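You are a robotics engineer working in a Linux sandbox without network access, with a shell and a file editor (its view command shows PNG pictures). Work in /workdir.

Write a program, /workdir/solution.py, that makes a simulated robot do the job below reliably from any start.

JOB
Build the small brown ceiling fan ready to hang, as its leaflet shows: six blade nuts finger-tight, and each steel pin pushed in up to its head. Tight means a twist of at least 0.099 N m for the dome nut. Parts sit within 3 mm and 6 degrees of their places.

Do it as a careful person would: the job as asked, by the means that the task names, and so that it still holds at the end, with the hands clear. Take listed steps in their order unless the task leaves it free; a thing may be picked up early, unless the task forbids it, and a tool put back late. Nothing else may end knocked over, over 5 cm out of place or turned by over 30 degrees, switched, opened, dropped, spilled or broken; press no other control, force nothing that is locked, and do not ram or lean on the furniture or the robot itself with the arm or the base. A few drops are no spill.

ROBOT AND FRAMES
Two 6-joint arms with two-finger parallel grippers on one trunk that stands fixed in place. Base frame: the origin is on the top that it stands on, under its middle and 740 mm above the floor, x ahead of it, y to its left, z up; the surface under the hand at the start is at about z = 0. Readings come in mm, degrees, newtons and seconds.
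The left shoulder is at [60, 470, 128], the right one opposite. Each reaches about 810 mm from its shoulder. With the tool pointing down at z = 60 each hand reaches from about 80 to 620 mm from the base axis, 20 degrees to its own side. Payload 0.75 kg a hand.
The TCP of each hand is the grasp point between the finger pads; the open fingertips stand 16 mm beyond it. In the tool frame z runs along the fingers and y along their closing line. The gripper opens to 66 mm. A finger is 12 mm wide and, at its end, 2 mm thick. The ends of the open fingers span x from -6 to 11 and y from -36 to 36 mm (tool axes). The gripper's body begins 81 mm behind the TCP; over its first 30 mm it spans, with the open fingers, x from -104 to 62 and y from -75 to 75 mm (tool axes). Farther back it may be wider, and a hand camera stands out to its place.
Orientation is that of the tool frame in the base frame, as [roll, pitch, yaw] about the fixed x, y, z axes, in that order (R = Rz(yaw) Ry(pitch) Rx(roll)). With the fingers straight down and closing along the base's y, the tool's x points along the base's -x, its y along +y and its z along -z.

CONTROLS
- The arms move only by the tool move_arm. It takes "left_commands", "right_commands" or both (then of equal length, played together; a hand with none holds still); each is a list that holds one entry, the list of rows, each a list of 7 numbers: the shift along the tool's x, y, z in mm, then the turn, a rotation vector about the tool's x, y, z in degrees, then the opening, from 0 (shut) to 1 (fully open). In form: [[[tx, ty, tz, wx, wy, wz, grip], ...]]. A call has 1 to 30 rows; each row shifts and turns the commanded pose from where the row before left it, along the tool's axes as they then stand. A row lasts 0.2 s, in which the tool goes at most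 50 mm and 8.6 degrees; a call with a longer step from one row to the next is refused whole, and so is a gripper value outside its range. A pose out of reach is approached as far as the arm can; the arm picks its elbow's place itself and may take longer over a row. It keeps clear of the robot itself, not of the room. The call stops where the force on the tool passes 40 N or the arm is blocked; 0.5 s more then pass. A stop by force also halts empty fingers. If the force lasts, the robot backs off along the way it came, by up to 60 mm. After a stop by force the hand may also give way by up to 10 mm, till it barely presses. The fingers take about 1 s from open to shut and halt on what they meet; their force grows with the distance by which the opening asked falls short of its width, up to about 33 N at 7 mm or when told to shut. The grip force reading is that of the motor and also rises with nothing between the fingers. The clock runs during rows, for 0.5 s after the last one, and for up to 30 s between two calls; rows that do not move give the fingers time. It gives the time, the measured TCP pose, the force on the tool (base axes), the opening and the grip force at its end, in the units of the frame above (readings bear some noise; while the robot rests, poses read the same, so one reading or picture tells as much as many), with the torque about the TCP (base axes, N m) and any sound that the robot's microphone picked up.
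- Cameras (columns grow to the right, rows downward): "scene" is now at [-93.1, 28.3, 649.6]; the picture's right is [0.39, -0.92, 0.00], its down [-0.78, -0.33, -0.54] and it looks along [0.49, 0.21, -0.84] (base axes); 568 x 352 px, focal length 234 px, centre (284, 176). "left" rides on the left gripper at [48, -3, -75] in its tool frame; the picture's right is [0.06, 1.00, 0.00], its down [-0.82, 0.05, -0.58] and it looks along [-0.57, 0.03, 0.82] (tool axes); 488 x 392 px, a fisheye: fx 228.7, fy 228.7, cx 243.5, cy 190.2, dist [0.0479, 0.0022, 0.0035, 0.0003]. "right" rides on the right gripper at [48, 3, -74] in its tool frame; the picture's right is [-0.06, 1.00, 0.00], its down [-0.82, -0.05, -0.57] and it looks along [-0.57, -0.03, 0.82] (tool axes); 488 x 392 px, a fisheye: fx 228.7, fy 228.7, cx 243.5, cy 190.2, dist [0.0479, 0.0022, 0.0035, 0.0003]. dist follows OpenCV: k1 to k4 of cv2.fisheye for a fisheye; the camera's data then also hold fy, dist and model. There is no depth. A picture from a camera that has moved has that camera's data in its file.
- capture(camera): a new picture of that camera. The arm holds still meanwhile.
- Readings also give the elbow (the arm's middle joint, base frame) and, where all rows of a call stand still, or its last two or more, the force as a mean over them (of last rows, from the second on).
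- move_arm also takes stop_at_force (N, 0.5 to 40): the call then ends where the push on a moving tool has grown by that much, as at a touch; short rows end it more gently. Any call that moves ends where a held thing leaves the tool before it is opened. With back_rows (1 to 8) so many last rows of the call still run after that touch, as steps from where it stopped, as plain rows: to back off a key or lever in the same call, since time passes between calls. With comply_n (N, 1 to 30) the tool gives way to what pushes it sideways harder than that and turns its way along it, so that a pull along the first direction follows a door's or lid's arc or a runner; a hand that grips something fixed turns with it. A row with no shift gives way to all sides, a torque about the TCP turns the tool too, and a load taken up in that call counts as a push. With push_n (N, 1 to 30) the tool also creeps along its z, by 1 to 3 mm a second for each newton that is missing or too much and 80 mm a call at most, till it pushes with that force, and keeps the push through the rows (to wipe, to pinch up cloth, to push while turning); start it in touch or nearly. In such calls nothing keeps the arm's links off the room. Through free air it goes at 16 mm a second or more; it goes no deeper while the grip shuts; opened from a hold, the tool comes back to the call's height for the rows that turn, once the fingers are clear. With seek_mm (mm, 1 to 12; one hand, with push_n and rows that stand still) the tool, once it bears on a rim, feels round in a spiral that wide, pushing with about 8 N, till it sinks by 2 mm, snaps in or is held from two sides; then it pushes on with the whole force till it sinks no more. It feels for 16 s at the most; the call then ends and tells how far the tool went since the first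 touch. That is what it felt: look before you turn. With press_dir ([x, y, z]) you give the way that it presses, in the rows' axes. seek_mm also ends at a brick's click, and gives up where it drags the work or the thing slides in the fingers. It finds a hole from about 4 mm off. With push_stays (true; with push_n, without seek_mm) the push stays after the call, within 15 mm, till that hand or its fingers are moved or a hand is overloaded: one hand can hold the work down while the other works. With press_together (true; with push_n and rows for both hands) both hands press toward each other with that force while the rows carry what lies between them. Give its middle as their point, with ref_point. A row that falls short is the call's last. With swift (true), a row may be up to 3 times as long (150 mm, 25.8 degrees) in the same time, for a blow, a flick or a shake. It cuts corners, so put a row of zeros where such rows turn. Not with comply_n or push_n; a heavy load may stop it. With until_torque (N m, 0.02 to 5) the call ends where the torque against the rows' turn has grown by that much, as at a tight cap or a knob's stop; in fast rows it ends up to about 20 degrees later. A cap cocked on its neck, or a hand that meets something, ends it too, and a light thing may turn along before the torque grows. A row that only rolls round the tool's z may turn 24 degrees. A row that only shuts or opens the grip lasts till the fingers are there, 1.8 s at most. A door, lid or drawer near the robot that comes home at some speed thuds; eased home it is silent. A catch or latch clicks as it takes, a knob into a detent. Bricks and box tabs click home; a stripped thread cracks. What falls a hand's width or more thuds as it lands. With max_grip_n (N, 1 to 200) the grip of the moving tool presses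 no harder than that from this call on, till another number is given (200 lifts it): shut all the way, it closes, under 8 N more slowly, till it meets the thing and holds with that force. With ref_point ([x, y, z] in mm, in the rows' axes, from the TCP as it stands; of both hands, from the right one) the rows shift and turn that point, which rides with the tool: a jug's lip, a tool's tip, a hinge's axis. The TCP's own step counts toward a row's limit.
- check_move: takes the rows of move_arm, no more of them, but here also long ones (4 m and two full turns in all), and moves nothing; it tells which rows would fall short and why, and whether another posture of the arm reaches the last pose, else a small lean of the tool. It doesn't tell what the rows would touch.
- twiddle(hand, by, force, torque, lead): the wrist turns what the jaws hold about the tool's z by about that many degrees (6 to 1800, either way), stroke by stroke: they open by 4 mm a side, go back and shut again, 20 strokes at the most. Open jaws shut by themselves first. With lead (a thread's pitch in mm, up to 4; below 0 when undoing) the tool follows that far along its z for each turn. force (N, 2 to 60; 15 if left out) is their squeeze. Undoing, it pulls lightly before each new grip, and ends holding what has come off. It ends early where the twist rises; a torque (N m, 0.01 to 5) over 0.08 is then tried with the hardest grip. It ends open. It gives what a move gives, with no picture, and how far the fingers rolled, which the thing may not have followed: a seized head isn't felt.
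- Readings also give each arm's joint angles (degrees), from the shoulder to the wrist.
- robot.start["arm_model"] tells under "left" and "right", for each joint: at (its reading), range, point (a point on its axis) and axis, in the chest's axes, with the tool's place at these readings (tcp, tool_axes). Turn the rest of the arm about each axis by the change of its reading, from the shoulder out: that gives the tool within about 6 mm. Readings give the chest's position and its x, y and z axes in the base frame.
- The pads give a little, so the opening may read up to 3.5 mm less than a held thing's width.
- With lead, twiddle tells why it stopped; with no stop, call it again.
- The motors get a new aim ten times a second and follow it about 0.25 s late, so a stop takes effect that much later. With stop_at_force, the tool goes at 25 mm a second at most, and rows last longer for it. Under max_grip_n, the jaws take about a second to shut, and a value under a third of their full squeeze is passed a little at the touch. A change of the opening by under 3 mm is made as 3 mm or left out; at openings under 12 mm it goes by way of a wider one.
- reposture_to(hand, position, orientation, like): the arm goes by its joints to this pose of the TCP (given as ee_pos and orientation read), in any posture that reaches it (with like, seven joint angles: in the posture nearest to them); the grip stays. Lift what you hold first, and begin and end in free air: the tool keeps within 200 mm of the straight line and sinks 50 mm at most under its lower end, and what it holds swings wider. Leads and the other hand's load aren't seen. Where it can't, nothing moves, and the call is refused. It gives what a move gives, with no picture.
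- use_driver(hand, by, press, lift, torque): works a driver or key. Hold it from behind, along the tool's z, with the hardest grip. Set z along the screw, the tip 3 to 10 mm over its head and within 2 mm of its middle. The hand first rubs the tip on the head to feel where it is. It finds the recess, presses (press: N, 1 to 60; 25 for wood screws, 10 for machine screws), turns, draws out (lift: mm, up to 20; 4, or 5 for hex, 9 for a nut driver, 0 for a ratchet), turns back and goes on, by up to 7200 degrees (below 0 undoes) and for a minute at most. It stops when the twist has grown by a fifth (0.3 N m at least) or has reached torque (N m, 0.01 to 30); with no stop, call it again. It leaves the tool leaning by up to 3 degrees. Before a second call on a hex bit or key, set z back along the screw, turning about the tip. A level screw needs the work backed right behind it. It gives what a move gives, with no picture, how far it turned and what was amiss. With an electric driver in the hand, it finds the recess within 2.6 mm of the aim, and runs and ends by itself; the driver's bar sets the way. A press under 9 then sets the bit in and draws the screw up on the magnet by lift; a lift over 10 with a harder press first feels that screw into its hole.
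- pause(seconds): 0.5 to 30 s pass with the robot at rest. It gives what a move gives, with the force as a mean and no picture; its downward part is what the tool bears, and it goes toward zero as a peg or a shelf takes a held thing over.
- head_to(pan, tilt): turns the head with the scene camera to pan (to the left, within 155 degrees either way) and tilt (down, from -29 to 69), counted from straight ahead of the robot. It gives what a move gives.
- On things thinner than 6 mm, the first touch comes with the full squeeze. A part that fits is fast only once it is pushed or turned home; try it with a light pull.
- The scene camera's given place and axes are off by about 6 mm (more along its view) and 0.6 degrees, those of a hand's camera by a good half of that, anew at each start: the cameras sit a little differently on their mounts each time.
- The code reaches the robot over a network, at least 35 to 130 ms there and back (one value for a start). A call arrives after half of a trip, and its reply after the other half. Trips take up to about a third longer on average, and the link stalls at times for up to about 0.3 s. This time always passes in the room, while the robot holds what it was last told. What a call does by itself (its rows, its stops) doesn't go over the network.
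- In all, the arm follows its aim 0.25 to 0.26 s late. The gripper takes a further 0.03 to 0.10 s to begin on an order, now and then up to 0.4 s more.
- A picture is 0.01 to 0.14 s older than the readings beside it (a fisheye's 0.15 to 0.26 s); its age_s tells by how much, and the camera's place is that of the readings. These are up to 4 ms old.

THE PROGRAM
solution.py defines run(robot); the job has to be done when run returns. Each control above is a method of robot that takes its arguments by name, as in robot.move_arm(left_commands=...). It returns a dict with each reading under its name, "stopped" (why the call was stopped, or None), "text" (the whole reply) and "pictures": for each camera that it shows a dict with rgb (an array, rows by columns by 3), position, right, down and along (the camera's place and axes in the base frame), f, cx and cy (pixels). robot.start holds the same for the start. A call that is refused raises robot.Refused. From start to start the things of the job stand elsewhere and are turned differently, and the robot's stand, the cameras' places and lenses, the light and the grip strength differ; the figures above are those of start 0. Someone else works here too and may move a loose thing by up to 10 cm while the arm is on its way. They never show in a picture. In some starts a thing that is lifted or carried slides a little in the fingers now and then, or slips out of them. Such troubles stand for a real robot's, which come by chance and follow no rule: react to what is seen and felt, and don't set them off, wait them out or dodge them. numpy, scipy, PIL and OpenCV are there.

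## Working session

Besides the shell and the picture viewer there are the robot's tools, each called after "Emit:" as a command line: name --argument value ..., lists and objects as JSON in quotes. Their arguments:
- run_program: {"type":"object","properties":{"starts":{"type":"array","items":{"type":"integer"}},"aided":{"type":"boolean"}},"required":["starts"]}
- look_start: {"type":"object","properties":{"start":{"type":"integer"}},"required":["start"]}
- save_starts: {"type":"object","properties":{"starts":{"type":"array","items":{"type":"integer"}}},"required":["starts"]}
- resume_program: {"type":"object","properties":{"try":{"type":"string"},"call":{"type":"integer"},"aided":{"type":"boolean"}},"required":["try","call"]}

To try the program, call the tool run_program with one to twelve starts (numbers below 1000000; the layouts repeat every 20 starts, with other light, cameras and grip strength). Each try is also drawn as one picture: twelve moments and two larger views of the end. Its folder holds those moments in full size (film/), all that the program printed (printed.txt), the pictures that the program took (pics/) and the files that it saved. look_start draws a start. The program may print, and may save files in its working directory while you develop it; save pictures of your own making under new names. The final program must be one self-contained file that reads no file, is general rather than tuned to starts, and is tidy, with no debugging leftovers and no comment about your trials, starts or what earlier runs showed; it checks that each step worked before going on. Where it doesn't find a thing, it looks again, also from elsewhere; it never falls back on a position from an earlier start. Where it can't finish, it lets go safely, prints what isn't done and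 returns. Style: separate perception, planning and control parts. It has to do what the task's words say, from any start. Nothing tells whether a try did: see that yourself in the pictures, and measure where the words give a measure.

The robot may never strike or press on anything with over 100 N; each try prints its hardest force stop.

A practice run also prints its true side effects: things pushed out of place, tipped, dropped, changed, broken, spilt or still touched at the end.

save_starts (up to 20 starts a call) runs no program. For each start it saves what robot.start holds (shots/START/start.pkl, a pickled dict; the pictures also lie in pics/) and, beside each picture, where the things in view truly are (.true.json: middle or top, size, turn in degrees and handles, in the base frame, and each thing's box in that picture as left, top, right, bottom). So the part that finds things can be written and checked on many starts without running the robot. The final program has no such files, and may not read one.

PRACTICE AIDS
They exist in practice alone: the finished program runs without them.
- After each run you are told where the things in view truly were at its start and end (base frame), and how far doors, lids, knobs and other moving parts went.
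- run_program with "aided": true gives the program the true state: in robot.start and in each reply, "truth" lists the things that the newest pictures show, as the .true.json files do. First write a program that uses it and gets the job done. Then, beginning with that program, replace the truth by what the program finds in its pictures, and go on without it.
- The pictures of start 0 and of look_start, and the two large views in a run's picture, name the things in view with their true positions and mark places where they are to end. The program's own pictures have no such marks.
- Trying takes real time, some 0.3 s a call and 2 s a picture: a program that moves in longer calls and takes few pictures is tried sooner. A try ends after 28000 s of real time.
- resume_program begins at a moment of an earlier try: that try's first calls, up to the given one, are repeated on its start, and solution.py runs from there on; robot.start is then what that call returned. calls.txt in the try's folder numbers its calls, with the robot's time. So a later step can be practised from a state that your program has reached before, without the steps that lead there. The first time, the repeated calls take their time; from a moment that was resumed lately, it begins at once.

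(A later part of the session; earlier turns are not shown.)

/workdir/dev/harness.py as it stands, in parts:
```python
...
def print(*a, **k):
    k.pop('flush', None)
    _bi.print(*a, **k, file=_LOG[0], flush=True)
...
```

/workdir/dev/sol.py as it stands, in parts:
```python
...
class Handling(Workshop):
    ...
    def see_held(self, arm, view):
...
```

View /workdir/view/a.png

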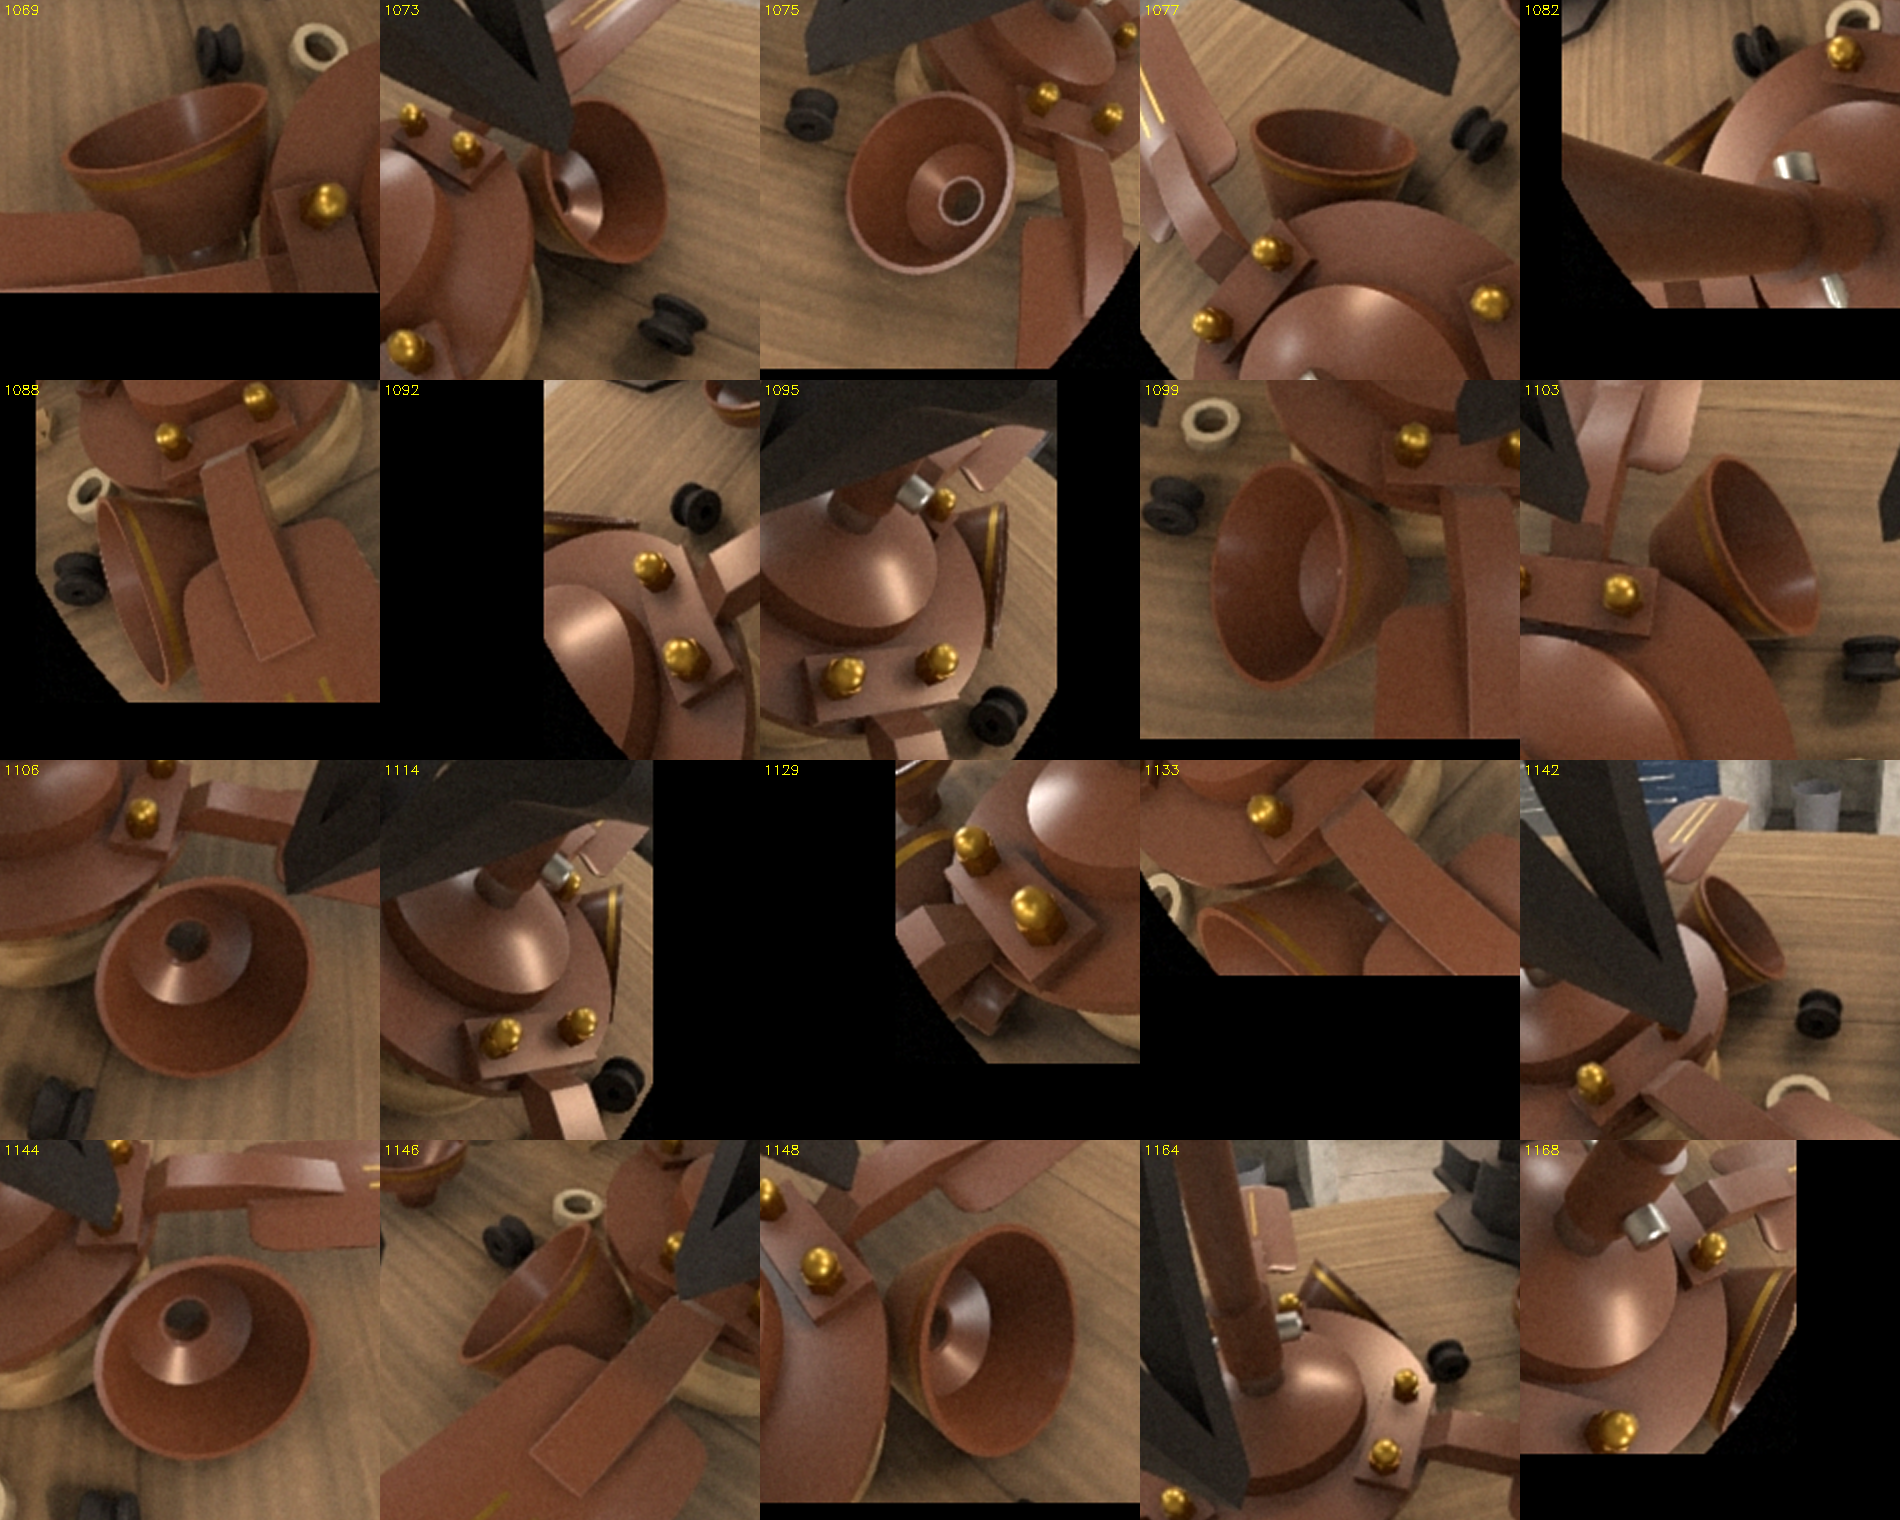

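```bash
cd /workdir; cat src/g_grasps.py
```

```text
# ======================================================================================
# Planning: how to hold a part so that it can be taken at one place and left at another
# ======================================================================================

APPROACH, LAYING_AREA = 45.0, (90, 560, -160, 515)
SQUEEZE = {NUT: 10, REEL: 15}
PINCHED, PINCH_WIDE, PINCH_EDGE, PINCH_TILT = 38.0, FULL_OPENING - 10, 5.5, 9.0


class Grasp:
    """A way to hold a part whose width between the pads is known.

    The tool has a yaw and a lean in the part's frame, and a spin about its own z. The point lies depth beyond its TCP
    and pad along its x. A grasp that does not mount is good for moving the part on the table only.
    """

    def __init__(self, point, yaw, lean, depth, width, cost, mounts=True, pad=4.0, slack=12.0, spin=0.0):
        self.point, self.T = point, pose(point, pointing(yaw, lean)) @ turn(z=spin) @ shift(-pad, 0, -depth)
        self.width, self.opening, self.cost, self.mounts = width, width + slack, cost, mounts


def tips_over(height, lean):
    """The height of the fingertips' middle when their lower corner is at that height."""
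    return height + 5.2 * abs(np.sin(np.radians(lean)))


def both_ways(*leans):
    return [sign * lean for lean in leans for sign in (1, -1)]


GRASPS = {
    BLADE: [Grasp((50, 0, tips_over(3, lean)), yaw, lean, 16, 21, abs(lean) / 30 + yaw / 180, yaw == 0, slack=16)
            for yaw in (0, 180) for lean in [0] + both_ways(10, 20, 30)],
    NUT: [Grasp((0, 0, 1.8), 0, 0, 16, 13, 0, pad=0)]
    + [Grasp((0, 0, tips_over(1.2, lean)), 0, lean, 14.5, 14.2, 0.3 + abs(lean) / 100, False, slack=7)
       for lean in (10, 20, 25, 30, 35, 42, 49, 55, -20, -35, -45)],
    ROD: [Grasp((0, 0, 170), 90, lean, 6, 20, abs(lean - 12) / 40) for lean in (0, 12, 24)],
    PIN: [Grasp((1.5, 0, -5), 0, lean, 16, 12.5, cost, slack=10) for lean, cost in ((120, 0), (126, 0), (133, 1))],
    BELL: [Grasp((0, 0, 60.5), 0, lean, 9, 34, abs(lean - 60) / 40 if lean > 0 else 0.8)
           for lean in (52, 60, 68, -48, -56)]
    + [Grasp((0, 0, tips_over(54, lean)), 0, lean, 16, 34, 0.3, False) for lean in (0, 25)],
    RING: [Grasp((0, 0, 8), 0, lean, 13, 36, abs(lean - 54) / 40) for lean in (44, 50, 54, 57)]
    + [Grasp((0, 0, tips_over(1.5, lean)), 0, lean, 16, 36, 0.3, False) for lean in (0, 25, -25)],
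    CUP: [Grasp((8 * np.sign(lean), side * 42, 44), 0, lean, 16, 4, abs(lean - 45) / 40 if lean > 0 else 0.8)
          for side in (-1, 1) for lean in (35, 45, 55, -40)]
    + [Grasp((0, 42, 41), 0, 0, 16, 4, 0.3, False)],
    SHACKLE: [Grasp((0, 0, 50), 0, lean, 9, 28, abs(lean - 35) / 40, abs(lean) > 15)
              for lean in (0, 25, 35, 45, 55, -25, -40)],
    REEL: [Grasp((0, 0, 0), 0, lean, 11, 30, abs(lean - 55) / 80) for lean in (45, 55, 65, -46, -60)],
}


def rescue_grasps(height, yaws, depth, width, leans=(), slack=12.0):
    """Grasps for a part that lies on its side: from above, leaning either way."""
    return [Grasp((0, 0, height), yaw, lean, depth, width, 1 + abs(abs(lean) - 90) / 60, False, slack=slack)
            for yaw in yaws for lean in both_ways(65, 90, 115) + list(leans)]


GRASPS[NUT] += rescue_grasps(5, [0], 14, 14.2, both_ways(77, 103), 7)
GRASPS[NUT] += [Grasp((0, 0, 7.5), 0, 90, 13.5, 15, 1.5, False, slack=7, spin=spin) for spin in (90, -90)]
GRASPS[ROD] += [grasp for z in (65, 90, 115) for grasp in rescue_grasps(z, [90], 11, 20, (50, -45), 10)]
GRASPS[PIN] += rescue_grasps(-5, [0], 14, 12.5, slack=9) + rescue_grasps(20, [0], 14.5, 6, slack=10)
GRASPS[RING] += rescue_grasps(6, [0], 10, 36)
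GRASPS[SHACKLE] += rescue_grasps(22, [0, 90], 10, 28, (45, 55, -42), 10)
GRASPS[REEL] += rescue_grasps(0, [0], 11, 30, (0, 25, -25))


class Place:
    """A pose at which a part is taken or left; turns about its z by the period do as well (0: by any angle).

    The way leads out of a fit, in the room's axes. A part that lies free has none.
    """

    def __init__(self, T, period, way=None):
        self.T, self.period, self.way = T, period, way


class Stance:
    """A grasp at a place: the poses of part and tool, the way out for the two, and the way back for the hand alone."""

    def __init__(self, grasp, T, way, back, cost):
        self.grasp, self.T, self.tool, self.way, self.back, self.cost = grasp, T, T @ grasp.T, way, back, cost


def reachable_stances(planner, kind, place, grasp, near):
    points, margins = hand_skin(grasp.opening)
    step = 5 if kind is NUT and place.period and not grasp.mounts else place.period or 15
    for flip, angle in itertools.product((0, 180) if kind is REEL else (0,), np.arange(0, 360, step)):
        T = place.T @ turn(x=flip) @ turn(z=angle)
        tool = T @ grasp.T
        roll = abs(angle_between(tool[:3, 1], EZ) - 90)
        if tool[2, 2] > 0 or place.way is None and roll > 8 or (apply(tool, points)[:, 2] - margins).min() < -1.5:
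            continue
        up, rear = APPROACH * EZ, -APPROACH * tool[:3, 2]
        ways = [(up, rear), (up, up), (3 * EZ + rear, rear)] if place.way is None else [(place.way, rear)]
        for rank, (way, back) in enumerate(ways[:1 if tool[2, 2] < -0.999 else 3]):
            postures = [planner.posture(moved(tool, step)) for step in (0 * way, way, back)]
            if all(q is not None for q in postures):
                cost = np.mean([planner.strain(q) for q in postures]) * 2 + planner.length(postures[0], near) / 1500
                yield Stance(grasp, T, way, back, cost + roll / 30 + 0.3 * rank)


def best_stance(planner, kind, places, grasp, obstacles, near, carrying=True):
    """The cheapest stance with a free way for the open hand and for the loaded one, or None."""
    best, load = None, apply(inv(grasp.T), kind.skin)
    options = [s for place in places for s in reachable_stances(planner, kind, place, grasp, near)]
    for s in sorted(options, key=lambda s: s.cost):
        if best and s.cost >= best.cost:
            break
        away = moved(s.tool, s.way)
        gap = planner.least_gap([s.tool, moved(s.tool, s.back)], obstacles, grasp.opening)
        if gap >= 0:
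            gap = min(gap, planner.least_gap([s.tool, away], obstacles, grasp.width))
        loaded = [blend(s.tool, away, 0.2), away] if places[0].way is None and kind is not ROD else [away]
        if gap >= 0 and (not carrying or planner.least_gap(loaded, obstacles, grasp.width, load) >= 0):
            s.cost += 2 * ramp(gap, 8, 0) ** 2
            best = s if best is None or s.cost < best.cost else best
    return best


def plan_transfer(planner, kind, start, ends, obstacles, near):
    """The stances in which to take a part and to leave it at one of the ends, or None."""
    best, least = None, np.inf
    for grasp in sorted(GRASPS[kind], key=lambda g: g.cost):
        if grasp.cost + 0.5 < least and (grasp.mounts or ends[0].way is None):
            first = best_stance(planner, kind, [start], grasp, obstacles, near)
            last = first and best_stance(planner, kind, ends, grasp, obstacles, planner.posture(first.tool))
            if last and grasp.cost + first.cost + last.cost < least:
                best, least = (first, last), grasp.cost + first.cost + last.cost
    return best


def stances_at(planner, kind, places, obstacles, near, grasps=None):
    """The best stance for each grasp that can be had at one of the places."""
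    for grasp in GRASPS[kind] if grasps is None else grasps:
        options = (best_stance(planner, kind, [place], grasp, obstacles, near) for place in places)
        yield from itertools.islice(filter(None, options), 1)


def ways_to_take(planner, thing, obstacles, near):
    return stances_at(planner, thing.kind, [Place(thing.T, thing.kind.period)], obstacles, near)


def plan_shove(planner, thing, obstacles, length):
    """How the shut fingertips can push a part that far into the open: the tool's first pose and its way, or None."""
    skin, itself, tools, ways = apply(thing.T, thing.kind.skin), Obstacles(lumps_of([thing])), [], []
    height = max(skin[:, 2].min(), 0) + 0.2 * np.ptp(skin[:, 2])
    for lean, yaw in itertools.product((0, 14, 22, 27, 31, 36, 42, 48, 54), range(0, 360, 10)):
        tool = pose((*thing.middle[:2], tips_over(height, lean) + 1), pointing(yaw, lean)) @ shift(-4, 0, -FINGERTIP)
        tools.append((min(planner.least_gap([tool], obstacles, 0), 15) - lean / 20, tool))
    for way in drum((1, 0), sides=24):
        gaps = [obstacles.gap(skin + s * way, np.zeros(len(skin)), 40, False) for s in np.linspace(0, length, 9)]
        if min(gaps) > min(gaps[0] - 1, 2) and lies_in(thing.middle + length * way, LAYING_AREA):
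            ways.append((gaps[-1], way))
    ways, tools = ([option for _, option in sorted(pairs, key=lambda pair: -pair[0])] for pairs in (ways, tools))
    for way, tool, behind in itertools.product(ways, tools[:40], (5, 8, 12)):
        tool = moved(tool, -way * (((thing.middle - skin) @ way).max() + behind))
        inward, onward = [tool, tool @ shift(z=-APPROACH)], [tool, moved(tool, (length + behind) * way)]
        if (all(planner.least_gap(path, obstacles, 0, floor=-2) >= -2 for path in (inward, onward))
                and planner.least_gap(inward, itself, 0) >= 0):
            return tool, (length + behind) * way
    return None


def pinching(bore, attitude, edge, width):
    """The tool's pose for a pinch of that width, with the far fingertip that short of a bore's line.

    The tool is tilted, so that the near finger covers the pin's head while the far one lets its point pass.
    """
    R = pointing(*attitude)
    side = np.sign(R[1, 1])
    far = bore @ pose((0, -14, 0), R) @ shift(z=-edge)
    return far @ turn(x=side * PINCH_TILT) @ shift(-4.4, side * width / 2, -FINGERTIP)


def pinch_attitude(planner, bore, lean, obstacles):
    """The yaw and lean in which to pinch a pin: near the wanted lean, with the camera on the upper side if need be."""
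    costs, leans = {}, (0, 5, 10, 20, 35, 45, 55, 65, 72)
    for attitude in [(180, -angle) for angle in leans] + [(0, angle) for angle in leans]:
        tools = [pinching(bore, attitude, PINCH_EDGE + back, PINCH_WIDE) for back in (0, APPROACH)]
        gap = min(planner.least_gap(tools, obstacles, FULL_OPENING),
                  planner.least_gap([pinching(bore, attitude, PINCH_EDGE, PINCHED)], obstacles, PINCHED + 18))
        if gap >= 0:
            strain = sum(planner.strain(planner.posture(tool)) for tool in tools)
            costs[attitude] = strain + abs(abs(attitude[1]) - lean) / 20 + (attitude[0] == 0) / 2 + ramp(gap, 4, 0)
    if not costs:
        raise Trouble("the pin cannot be reached to press it home")
    return min(costs, key=costs.get)


def lies_in(point, area):
    return area[0] < point[0] < area[1] and area[2] < point[1] < area[3]


def free_spots(kind, rest, lumps, near, area=LAYING_AREA, cell=5.0):
    """Places at which a part may be laid down in a resting pose, the roomiest first."""
    low = np.array(area[::2])
    grid = np.ones(((np.array(area[1::2]) - low) / cell).astype(int)[::-1], np.uint8)
    grid[[0, -1]] = grid[:, [0, -1]] = 0
    for lump, T in lumps:
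        if apply(T, lump.corners)[:, 2].min() < 130:
            blank(grid, (apply(T, lump.corners)[:, :2] - low) / cell, 1)
    clearance = cell * cv2.distanceTransform(grid, cv2.DIST_L2, 5)
    points = brick(np.arange(area[0], area[1], 10), np.arange(area[2], area[3], 10), [0])
    lying, scores = tilt_of(rest) > 45, []
    period = kind.period if kind.period > 60 or lying else 0
    yaws = range(-135, 181, 45) if lying else (0, -25, 25, -50, 50, -90, 90) if period else (0,)
    for yaw in yaws:
        outline = thinned(apply(turn(z=yaw) @ rest, kind.skin)[:, :2], 12)
        gaps = lookup(clearance, (points[:, None, :2] + outline - low) / cell).min(1)
        cost = np.linalg.norm(points[:, :2] - near[:2], axis=1) / 25 + abs(yaw) / (40 if lying else 10)
        scores.append(np.where(gaps > 10, np.minimum(gaps, 60) - cost, -np.inf))
    scores = np.array(scores)
    while np.isfinite(scores.max()):
        i, k = np.unravel_index(scores.argmax(), scores.shape)
        yield Place(pose(points[k]) @ turn(z=yaws[i]) @ rest, period)
        scores[i, np.linalg.norm(points - points[k], axis=1) < 35] = -np.inf


class Joint:
    """How a part goes onto its host. The seat, the way out of it and the peek are in the host's frame.

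    The two begin to hold each other at that depth along the way, with the tip of the part leading. At the peek the
    camera sees both. The play is the covariance of the seated part's pose, and the side, a yaw and a lean of the
    tool, is the one from which the result is best checked. A pin is best pinched with the tool at that lean, at which
    the far finger meets no corner of the host that would twist it.
    """

    def __init__(self, kind, host, seat, period, depth, peek, play, way=EZ, tip=0.0, side=None, lean=0):
        self.kind, self.host, self.seat, self.period, self.depth = kind, host, seat, period, depth
        self.peek, self.play, self.way, self.tip, self.side = np.array(peek, float), play, way, tip * EZ, side
        self.short, self.lean = depth - 4 if kind is NUT else 0, lean

    def place(self, host, reach=None):
        """Where the part is carried to, with the way to the height of the peek, or by that reach."""
        return Place(host.T @ moved(self.seat, self.short * self.way), self.period,
                     (reach or self.peek @ self.way - self.short) * host.T[:3, :3] @ self.way)


def blade_joint(seat):
    play = spread([0.6, 0.6, 0.6, 1, 5, 1], shift(x=14), np.eye(4))
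    return Joint(BLADE, MOTOR, seat, 360, STUD_TOP - DECK, seat[:3, :3] @ (-28, 0, 30), play)


def nut_joint(seat, side):
    seat = seat @ shift(0, side * STUD_SIDE, PLATE)
    return Joint(NUT, MOTOR, seat, 0, STUD_TOP - DECK - PLATE, 34 * EZ, spread([0.3, 0.3, 0.5, 1, 1, 20]))


def socket_joint(kind, host, z, side):
    play = spread([0.3, 0.3, 0.2, 0.4, 0.4, 3], shift(z=14), np.eye(4))
    return Joint(kind, host, shift(z=z), 180, 28, 44 * EZ, play, side=side)


def sleeve_joint(kind, z, bore=0.0):
    play = spread([0.7, 0.7, 0.3, 1, 1, 0.1])
    return Joint(kind, ROD, shift(z=z), 0, ROD_LENGTH - z - bore, (ROD_LENGTH - z + 16) * EZ, play, tip=bore)


def pin_joint(host, z, lean):
    play = spread([0.3, 0.3, 0.5, 1.5, 1.5, 0.1])
    seat = shift(0, 14, z) @ turn(x=90)
    return Joint(PIN, host, seat, 0, PIN_LENGTH, (0, 52, -5), play, EY, PIN_LENGTH, (0, 45), lean)


BLADE_JOINTS = [(blade_joint(seat), [nut_joint(seat, side) for side in (-1, 1)]) for seat in stud_pairs()]
HANGER_JOINTS = [
    socket_joint(ROD, MOTOR, COLLAR, (-90, 45)), pin_joint(ROD, ROD_HOLES[0], 45),
    sleeve_joint(BELL, -13, 49), sleeve_joint(RING, 53), sleeve_joint(CUP, 65),
    socket_joint(SHACKLE, ROD, ROD_HOLES[1] - SHACKLE_HOLES[0], (-90, 45)),
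    pin_joint(SHACKLE, SHACKLE_HOLES[0], 72),
    Joint(REEL, SHACKLE, shift(z=SHACKLE_HOLES[1]) @ turn(x=90), 0, 26, 42 * EZ, spread([0.4, 0.4, 0.7, 1, 1, 0.1]),
          side=(0, 45)),
    pin_joint(SHACKLE, SHACKLE_HOLES[1], 0)]
```

```bash
cd /workdir; cat > /tmp/st.py <<'E'
import re,glob,collections,numpy as np
S=collections.defaultdict(list); 
for f in sorted(glob.glob('runs/03[45]_start*/log.txt')):
    kind=None; last=None; rec={}
    for l in open(f):
        m=re.match(r'> take \w+ ([a-z ]+)\(',l)
        if m: kind=m.group(1)
        m=re.match(r'\s+#(\d+) see_held(\+far)? s([\d.]+) n(\d+) c([-\d.]+)\s+moved\(tool axes\) \[(.*)\]',l)
        if m:
            rec.setdefault((int(m.group(1)),kind),[]).append((float(m.group(3)),int(m.group(4)),float(m.group(5)),[float(x) for x in m.group(6).split()]))
        if 'left the tool' in l and 'move_arm' in l: print(f[5:16],kind,l.strip()[:70])
        m=re.match(r'\s+hold \[(.*)\]',l)
        if m:
            h=np.array([float(x) for x in m.group(1).split()])
            if kind=='blade' and (abs(h[2])>4 or abs(h[4])>4) or abs(h[2])>4 or abs(h[4])>7: print(f[5:16],'   hold',kind,h)
    for (n,kind),r in rec.items():
        b=max(r,key=lambda x:x[0]); S[kind].append((b[0],f[5:16],n,b))
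for k,v in S.items():
    s=np.array([x[0] for x in v]); print(k,len(s),np.percentile(s,[0,2,5,25,50]).round(2))
    for x in sorted(v,key=lambda x:x[0])[:8]:
        if x[0]<0.62: print('     ',x[1],x[2],x[3])
E
python /tmp/st.py; cat src/c_vision.py | sed -n 120,315p
```

```text
034_start61    hold nut [ 3.38 -0.16 -1.92 -0.62 -7.59  0.71]
034_start61    hold shackle [ 1.8   0.13  5.93  0.57  0.2  -0.33]
034_start61    hold reel [-0.75  0.15  8.67  0.36 10.89 -0.43]
034_start62 nut #208 move_arm: stopped in row 7 (left hand): the held thing left the t
034_start62 nut #232 move_arm: stopped in row 6 (left hand): the held thing left the t
034_start62    hold shackle [ -2.08  -0.05  10.78  -0.51 -19.74  -0.6 ]
034_start63    hold trim ring [ 2.41  0.26 -0.71  0.37 -9.02  0.3 ]
034_start64 nut #413 move_arm: stopped in row 22 (left hand): the held thing left the 
034_start66 nut #93 move_arm: stopped in row 3 (right hand): the held thing left the t
034_start67 nut #357 move_arm: stopped in row 7 (left hand): the held thing left the t
034_start67 nut #540 move_arm: stopped in row 7 (left hand): the held thing left the t
034_start67 shackle #1175 move_arm: stopped in row 9 (left hand): the held thing left the 
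035_start68 nut #759 move_arm: stopped in row 16 (left hand): the held thing left the 
035_start68    hold reel [-0.67 -0.65 -5.    0.47  5.32 -0.17]
035_start71    hold nut [ 2.03 -0.21 -2.4  -0.19 -7.95 -0.17]
035_start71    hold nut [ 0.26 -0.15  0.43 -0.48 -7.25  1.38]
035_start72 nut #441 move_arm: stopped in row 7 (left hand): the held thing left the t
035_start73 blade #337 move_arm: stopped in row 7 (right hand): the held thing left the 
035_start73 nut #501 move_arm: stopped in row 4 (left hand): the held thing left the t
035_start73    hold nut [-0.68  0.05  0.9  -0.3  -9.46  0.07]
035_start73 blade #712 move_arm: stopped in row 9 (right hand): the held thing left the 
035_start74 blade #104 move_arm: stopped in row 7 (left hand): the held thing left the t
035_start74    hold blade [ 2.02  0.36  7.9   0.14  2.32 -0.86]
035_start74 blade #407 move_arm: stopped in row 5 (left hand): the held thing left the t
035_start75 blade #113 move_arm: stopped in row 7 (left hand): the held thing left the t
035_start75 bell canopy #1063 move_arm: heard: thud | stopped in row 7 (left hand): the held t
nut 488 [0.45 0.67 0.7  0.8  0.83]
      034_start61 479 (0.45, 59, 0.71, [0.03, -0.01, 1.17, 0.29, 7.45, -0.47])
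      034_start61 470 (0.57, 62, 0.51, [-0.34, 0.14, 3.6, -0.19, 16.12, 0.73])
      034_start61 477 (0.57, 64, 0.74, [1.86, 0.08, -3.98, 0.39, -4.41, -1.24])
      035_start71 360 (0.59, 60, 0.74, [0.27, 0.01, -0.66, 0.17, -0.43, 0.01])
blade 340 [0.09 0.63 0.71 0.78 0.81]
      035_start74 945 (0.09, 578, 0.02, [4.13, -0.06, 8.33, -0.08, 8.66, 0.85])
      035_start74 402 (0.31, 399, 0.15, [-3.31, 0.34, -7.45, -0.76, 2.58, 0.48])
      035_start70 577 (0.34, 474, 0.26, [-1.92, -0.22, -2.33, 0.01, 7.62, -0.95])
      035_start70 575 (0.36, 482, 0.26, [-0.95, -0.41, -1.64, -0.19, 11.34, -0.85])
      035_start74 406 (0.37, 373, 0.42, [-1.1, 0.01, -4.6, 0.1, 8.97, 0.76])
      035_start70 568 (0.38, 529, 0.25, [-9.76, 0.27, -10.81, 0.06, -11.93, -0.38])
reel 169 [0.65 0.71 0.75 0.81 0.88]
rod 60 [0.69 0.72 0.73 0.8  0.86]
pin 72 [0.48 0.61 0.67 0.77 0.82]
      034_start61 1229 (0.48, 87, 0.44, [1.64, -0.1, -3.39, -0.09, 0.67, -0.76])
      034_start61 1233 (0.58, 88, 0.22, [-0.04, 0.15, -0.44, -0.04, -1.94, -1.25])
bell canopy 62 [0.69 0.72 0.74 0.8  0.85]
trim ring 143 [0.   0.59 0.65 0.72 0.76]
      035_start69 921 (0.0, 0, 0.0, [-0.0, 0.0, 0.0, -0.0, 0.0, -0.0])
      034_start62 1079 (0.5, 54, 0.0, [-0.18, 0.07, 0.07, -0.06, -0.43, 0.13])
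      034_start62 1071 (0.58, 50, 0.0, [-0.14, 0.18, 0.0, 0.22, 2.38, -0.27])
      035_start73 1142 (0.59, 61, 0.0, [0.65, -0.4, 0.35, 0.12, 3.83, -0.13])
      035_start73 1152 (0.59, 61, 0.0, [0.16, -0.04, 0.15, 0.06, 1.3, 0.05])
cup canopy 79 [0.4  0.42 0.43 0.66 0.7 ]
      034_start61 1082 (0.4, 449, 0.39, [-0.39, -0.25, 0.53, 0.16, -0.98, 0.29])
      034_start61 1072 (0.41, 444, 0.37, [0.02, -0.39, 0.22, 0.56, -0.45, -1.3])
      034_start61 1065 (0.42, 449, 0.38, [-0.04, -0.14, -0.02, 0.03, -0.23, -0.05])
      034_start61 1061 (0.43, 447, 0.36, [-0.22, -0.22, 0.19, 0.3, -0.2, 0.11])
      034_start61 1093 (0.43, 446, 0.41, [-0.89, -0.81, 1.03, 0.58, -1.34, 0.86])
      034_start61 1070 (0.44, 450, 0.38, [-0.01, -0.51, 0.37, 0.36, -0.19, -0.14])
      034_start61 1077 (0.44, 452, 0.4, [-0.27, -0.23, 0.4, 0.04, -0.91, 0.31])
      034_start61 1095 (0.44, 446, 0.45, [-1.06, -0.84, 1.24, 0.56, -1.72, 0.95])
shackle 70 [0.5  0.6  0.68 0.75 0.78]
      035_start75 678 (0.5, 294, 0.07, [-0.44, -0.03, -0.42, -0.07, 0.5, 0.63])
      035_start71 1125 (0.59, 297, 0.36, [-0.07, 0.03, -0.08, -0.58, 0.01, 0.02])
      034_start61 1112 (0.61, 303, 0.23, [1.98, 0.01, 6.47, 0.57, 0.03, -0.33])
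                  for c, s in drum((1, 0), sides=16)[:8, :2].astype(np.float32)]
        excess = [np.maximum(slopes[k] - 1.3 * slopes[k - 4] - 0.008, 0) for k in range(8)]
        return [np.uint8(127.4 * e / (e + 0.04)) for e in excess]

    @lru_cache(16)
    def edges_within(self, reach):
        """The same for edges within reach of each pixel, less what is usual round it."""
        kernel = cv2.getStructuringElement(cv2.MORPH_ELLIPSE, (2 * reach - 1,) * 2)
        wide = [cv2.dilate(e, kernel) for e in self.edges()]
        return np.stack([np.int8((e - np.float32(0.6) * cv2.blur(e, (10 * reach + 5,) * 2)) * self.free).ravel()
                         for e in wide])


def hidden(eye, points, triangles):
    """Which of the points lie behind one of the triangles."""
    t, d = (triangles - eye).astype(np.float32), (points - eye).astype(np.float32)
    if not len(t) or not len(d):
        return np.zeros(len(d), bool)
    axis = unit(unit(d).mean(0))
    cone = np.arccos(np.clip(unit(d) @ axis, -1, 1).min())
    centres, sizes = t.mean(1), np.linalg.norm(t - t.mean(1, keepdims=True), axis=2).max(1)
    ranges = np.linalg.norm(centres, axis=1)
    off = np.arccos(np.clip(centres @ axis / ranges, -1, 1)) - np.arcsin(np.minimum(sizes / ranges, 1))
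    normals = np.cross(t[:, 1] - t[:, 0], t[:, 2] - t[:, 0])
    depths = (normals * t[:, 0]).sum(1)
    keep = (depths < 0) & ((off < cone) | (sizes > ranges))
    t, behind = t[keep], d @ normals[keep].T < depths[keep]
    for i in range(3):
        behind &= d @ np.cross(t[:, i - 1], t[:, i]).T <= 0
    return behind.any(1)


class Outline:
    """Points along those edges of a mesh that a view shows, with outward normals in the picture."""

    def __init__(self, view, mesh, T, blockers, most=400):
        self.view = view
        eye = apply(inv(T), view.eye)
        e = mesh.edges
        sight = unit(eye - (e[:, :3] + e[:, 3:6]) / 2)
        f1, f2 = (e[:, 6:9] * sight).sum(1), (e[:, 9:12] * sight).sum(1)
        marks = e[:, 12] == Mesh.MARK
        rims = ((f1 > 0) != (f2 > 0)) & ~marks
        keep = np.where(marks, f1 > 0.25, rims | (e[:, 12] == Mesh.CREASE) & (f1 > 0))
        e, sight, marks, rims = e[keep], sight[keep], marks[keep], rims[keep]
        a, b = apply(T, e[:, :3]), apply(T, e[:, 3:6])
        ends = np.r_[0, np.cumsum(np.minimum(np.linalg.norm(view.project(a) - view.project(b), axis=1), 600))]
        self.spacing = max(2.0, ends[-1] / most / 2)
        s = np.arange(self.spacing / 2, ends[-1], self.spacing)
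        i = np.searchsorted(ends, s) - 1
        points = a[i] + ((s - ends[i]) / (ends[i + 1] - ends[i]))[:, None] * (b[i] - a[i])
        inside = view.shows(points)
        i, points = i[inside], points[inside]
        R = T[:3, :3]
        lift = np.where(marks[:, None], e[:, 6:9], unit(e[:, 6:9] + e[:, 9:12]))
        lifted = points + (0.25 * lift + 0.4 * sight)[i] @ R.T
        seen = ~hidden(view.eye, lifted, np.vstack([apply(T, mesh.triangles), blockers]))
        i, points = i[seen], points[seen]
        uv = view.project(points)
        along = unit(view.project(points + 0.05 * unit(b - a)[i]) - uv)
        outward = view.project(points + 0.05 * np.where(marks[:, None], e[:, 9:12], lift)[i] @ R.T) - uv
        normals = along[:, ::-1] * (-1, 1)
        self.normals = normals * np.where((normals * outward).sum(1) < 0, -1, 1)[:, None]
        self.local, self.paints = apply(inv(T), points), e[i, 13].astype(int)
        self.rims, self.borders = rims[i], (rims | marks)[i]

    def __len__(self):
        return len(self.local)

    def slopes(self, T):
        """The points' pixels, and how these move as the pose is nudged."""
        uv = self.view.project(apply(T, self.local))
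        moves = [self.view.project(apply(nudged(T, step), self.local)) - uv for step in 0.01 * np.eye(6)]
        return uv, np.stack(moves, -1) / 0.01

    def contrast(self, uv, gap):
        """How much more of its paint lies inside than outside each border point."""
        result = np.zeros(uv.shape[:-1], np.float32)
        for paint in np.unique(self.paints[self.borders]):
            k = self.borders & (self.paints == paint)
            image, step = self.view.paint(paint).ravel(), gap * self.normals[k]
            result[..., k] = (image[self.view.pixels(uv[..., k, :] - step)]
                              - image[self.view.pixels(uv[..., k, :] + step)])
        return result

    def crossings(self, uv, reach):
        """Offsets along the normals at which the picture has edges, and the strengths of these."""
        s = np.arange(-reach - 1, reach + 1.01, 0.5)
        line = uv[:, None] + s[:, None] * self.normals[:, None]
        along = self.normals[:, None, ::-1] * (-1, 1)
        profile = sum(lookup(self.view.smooth(), line + k * along) for k in (-1, 0, 1)) / 3
        slope = np.linalg.norm(profile[:, 2:] - profile[:, :-2], axis=2)
        left, mid, right = slope[:, :-2], slope[:, 1:-1], slope[:, 2:]
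        offsets = s[2:-2] + 0.25 * np.clip((left - right) / np.minimum(left - 2 * mid + right, -1e-6), -1, 1)
        relative = np.maximum(mid - 1.5, 0) / (profile[:, 2:-2].mean(2) + 25)
        strengths = ((mid > left) & (mid >= right)) * relative ** 2 / (relative ** 2 + 0.07 ** 2)
        gain = self.contrast(np.moveaxis(line[:, 2:-2], 1, 0), 2.0).T
        return offsets, strengths * np.where(self.borders[:, None], 0.75 + 0.35 * gain, 0.6)


class Fit:
    """A fitted pose with its covariance, and how well the pictures bear it out."""

    def __init__(self, T, C, information=None, support=0.0, count=0, score=0.0, contrast=0.0):
        self.T, self.C, self.information = T, C, information
        self.support, self.count, self.score, self.contrast = support, count, score, contrast


def outlines(views, mesh, T, blockers, most=400):
    found = [Outline(view, mesh, T, blockers, most) for view in views]
    return [o for o in found if len(o) >= 6]


def search(mesh, T, C, views, blockers, keep):
    """The best few poses on a grid over all that the covariance C allows, with the grid's step in pixels."""
    found = outlines(views, mesh, T, blockers, 160)
    if not found:
        return [], 0
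    slopes = [o.slopes(T) for o in found]
    values, vectors = np.linalg.eigh(C)
    root = vectors * np.sqrt(np.maximum(values, 0))
    across = np.vstack([np.einsum("ni,nij->nj", o.normals, J) for o, (_, J) in zip(found, slopes)]) @ root
    powers, axes = np.linalg.eigh(2 * across.T @ across / len(across))
    pixels = np.sqrt(np.maximum(powers, 1e-9))
    if pixels.max() < 1.2:
        return [(0.0, T)], 1
    for reach in (1, 2, 3, 4, 6, 8, 12):
        counts = np.rint(2.4 * pixels / (reach + 1.2) - 0.2)
        if np.prod(2 * counts + 1) * len(across) < 2.5e6:
            break
    ranges = [np.arange(-n, n + 1) * (reach + 1.2) / p for n, p in zip(counts, pixels)]
    grid = np.stack(np.meshgrid(*ranges), -1).reshape(-1, 6)
    grid = grid[(grid ** 2).sum(1) < 8]
    steps = grid @ (root @ axes).T
    scores = -0.01 * (grid ** 2).sum(1)
    for o, (uv, J) in zip(found, slopes):
        places = np.float32(uv) + (np.float32(steps) @ np.float32(J.reshape(-1, 6).T)).reshape(len(steps), -1, 2)
        bins = np.rint(np.arctan2(o.normals[:, 1], o.normals[:, 0]) * 8 / np.pi).astype(int) % 8
        edges = o.view.edges_within(reach)[bins, o.view.pixels(places)] / np.float32(127)
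        scores += (edges + 0.4 * o.contrast(places, reach + 1.5)).sum(1) / len(across)
    best = []
    while len(best) < keep and scores.max() > (0.7 * best[0][0] if best else -9):
        k = scores.argmax()
        best.append((scores[k], nudged(T, steps[k])))
        scores[np.linalg.norm((grid - grid[k]) * pixels, axis=1) < 1.9 * (reach + 1.2)] = -9
    return best, reach


def refine(mesh, T, guess, C, views, blockers, widths):
    """Draw the pose T to the nearest edges, within ever fewer pixels. The last unknown is the edges' swell."""
    prior = np.diag(np.full(7, 1 / 0.25 ** 2))
    prior[:6, :6] = np.linalg.inv(C + 1e-6 * np.eye(6))
    for width in widths:
        found = outlines(views, mesh, T, blockers)
        if not found:
            return Fit(guess, C)
        rows, offsets, strengths, contrasts = [], [], [], []
        for o in found:
            uv, J = o.slopes(T)
            rows.append(np.c_[np.einsum("ni,nij->nj", o.normals, J), o.borders])
            crossing, strength = o.crossings(uv, np.ceil(2.5 * width))
            offsets.append(crossing), strengths.append(strength), contrasts.append(o.contrast(uv, 2.0)[o.rims])
        A, offsets, strengths = np.vstack(rows), np.vstack(offsets), np.vstack(strengths)
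        trust = min(1.0, 150 / len(A)) / 0.5 ** 2
        away, step = np.r_[difference(guess, T), 0], np.zeros(7)
        for sigma in width * np.array([1, 1, 0.85, 0.7, 0.7, 0.7]):
            weights = strengths * np.exp(-0.5 * ((offsets - (A @ step)[:, None]) / sigma) ** 2)
            total = weights.sum(1)
            aims = (weights * offsets).sum(1) / (total + 1e-9)
            w = trust * total / (total + 0.25) / max(1.0, sigma)
            H = A.T @ (w[:, None] * A)
            step = np.linalg.solve(H + prior, A.T @ (w * aims) - prior @ away)
        T = nudged(T, step[:6])
    near = (strengths * np.exp(-0.5 * ((offsets - (A @ step)[:, None]) / 0.8) ** 2)).max(1)
    borders = A[:, 6] > 0
    support = float(np.minimum(near[borders] / 0.5, 1).mean()) if borders.any() else 0.0
    contrasts = np.concatenate(contrasts)
    contrast = float(contrasts.mean()) if len(contrasts) else 0.0
    surprise = (away + step) @ prior @ (away + step)
    information = H[:6, :6] - np.outer(H[:6, 6], H[:6, 6]) / (H[6, 6] + prior[6, 6])
    return Fit(T, np.linalg.inv(information + prior[:6, :6]), information, support, len(A),
               near.mean() + 0.2 * contrast - 0.003 * surprise, contrast)


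def fit(mesh, guesses, views, blockers=None, keep=2):
    """The pose of a mesh that best suits the views, near one of the guesses: pairs of pose and covariance."""
    blockers = np.zeros((0, 3, 3)) if blockers is None else blockers
    starts = []
    for guess, C in guesses:
        best, reach = search(mesh, guess, C, views, blockers, keep)
        starts += [(score, T, guess, C, reach) for score, T in best]
    results = [Fit(*guesses[0])]
    for _, T, guess, C, reach in sorted(starts, key=lambda s: -s[0])[:keep + (len(guesses) > 1)]:
        widths = [reach + 1.0] * (1 + (reach > 2)) + [2.0] * (reach > 1) + [1.3, 0.9]
        results.append(refine(mesh, T, guess, C, views, blockers, widths))
    return max(results, key=lambda r: r.score if r.count else -9.0)
```

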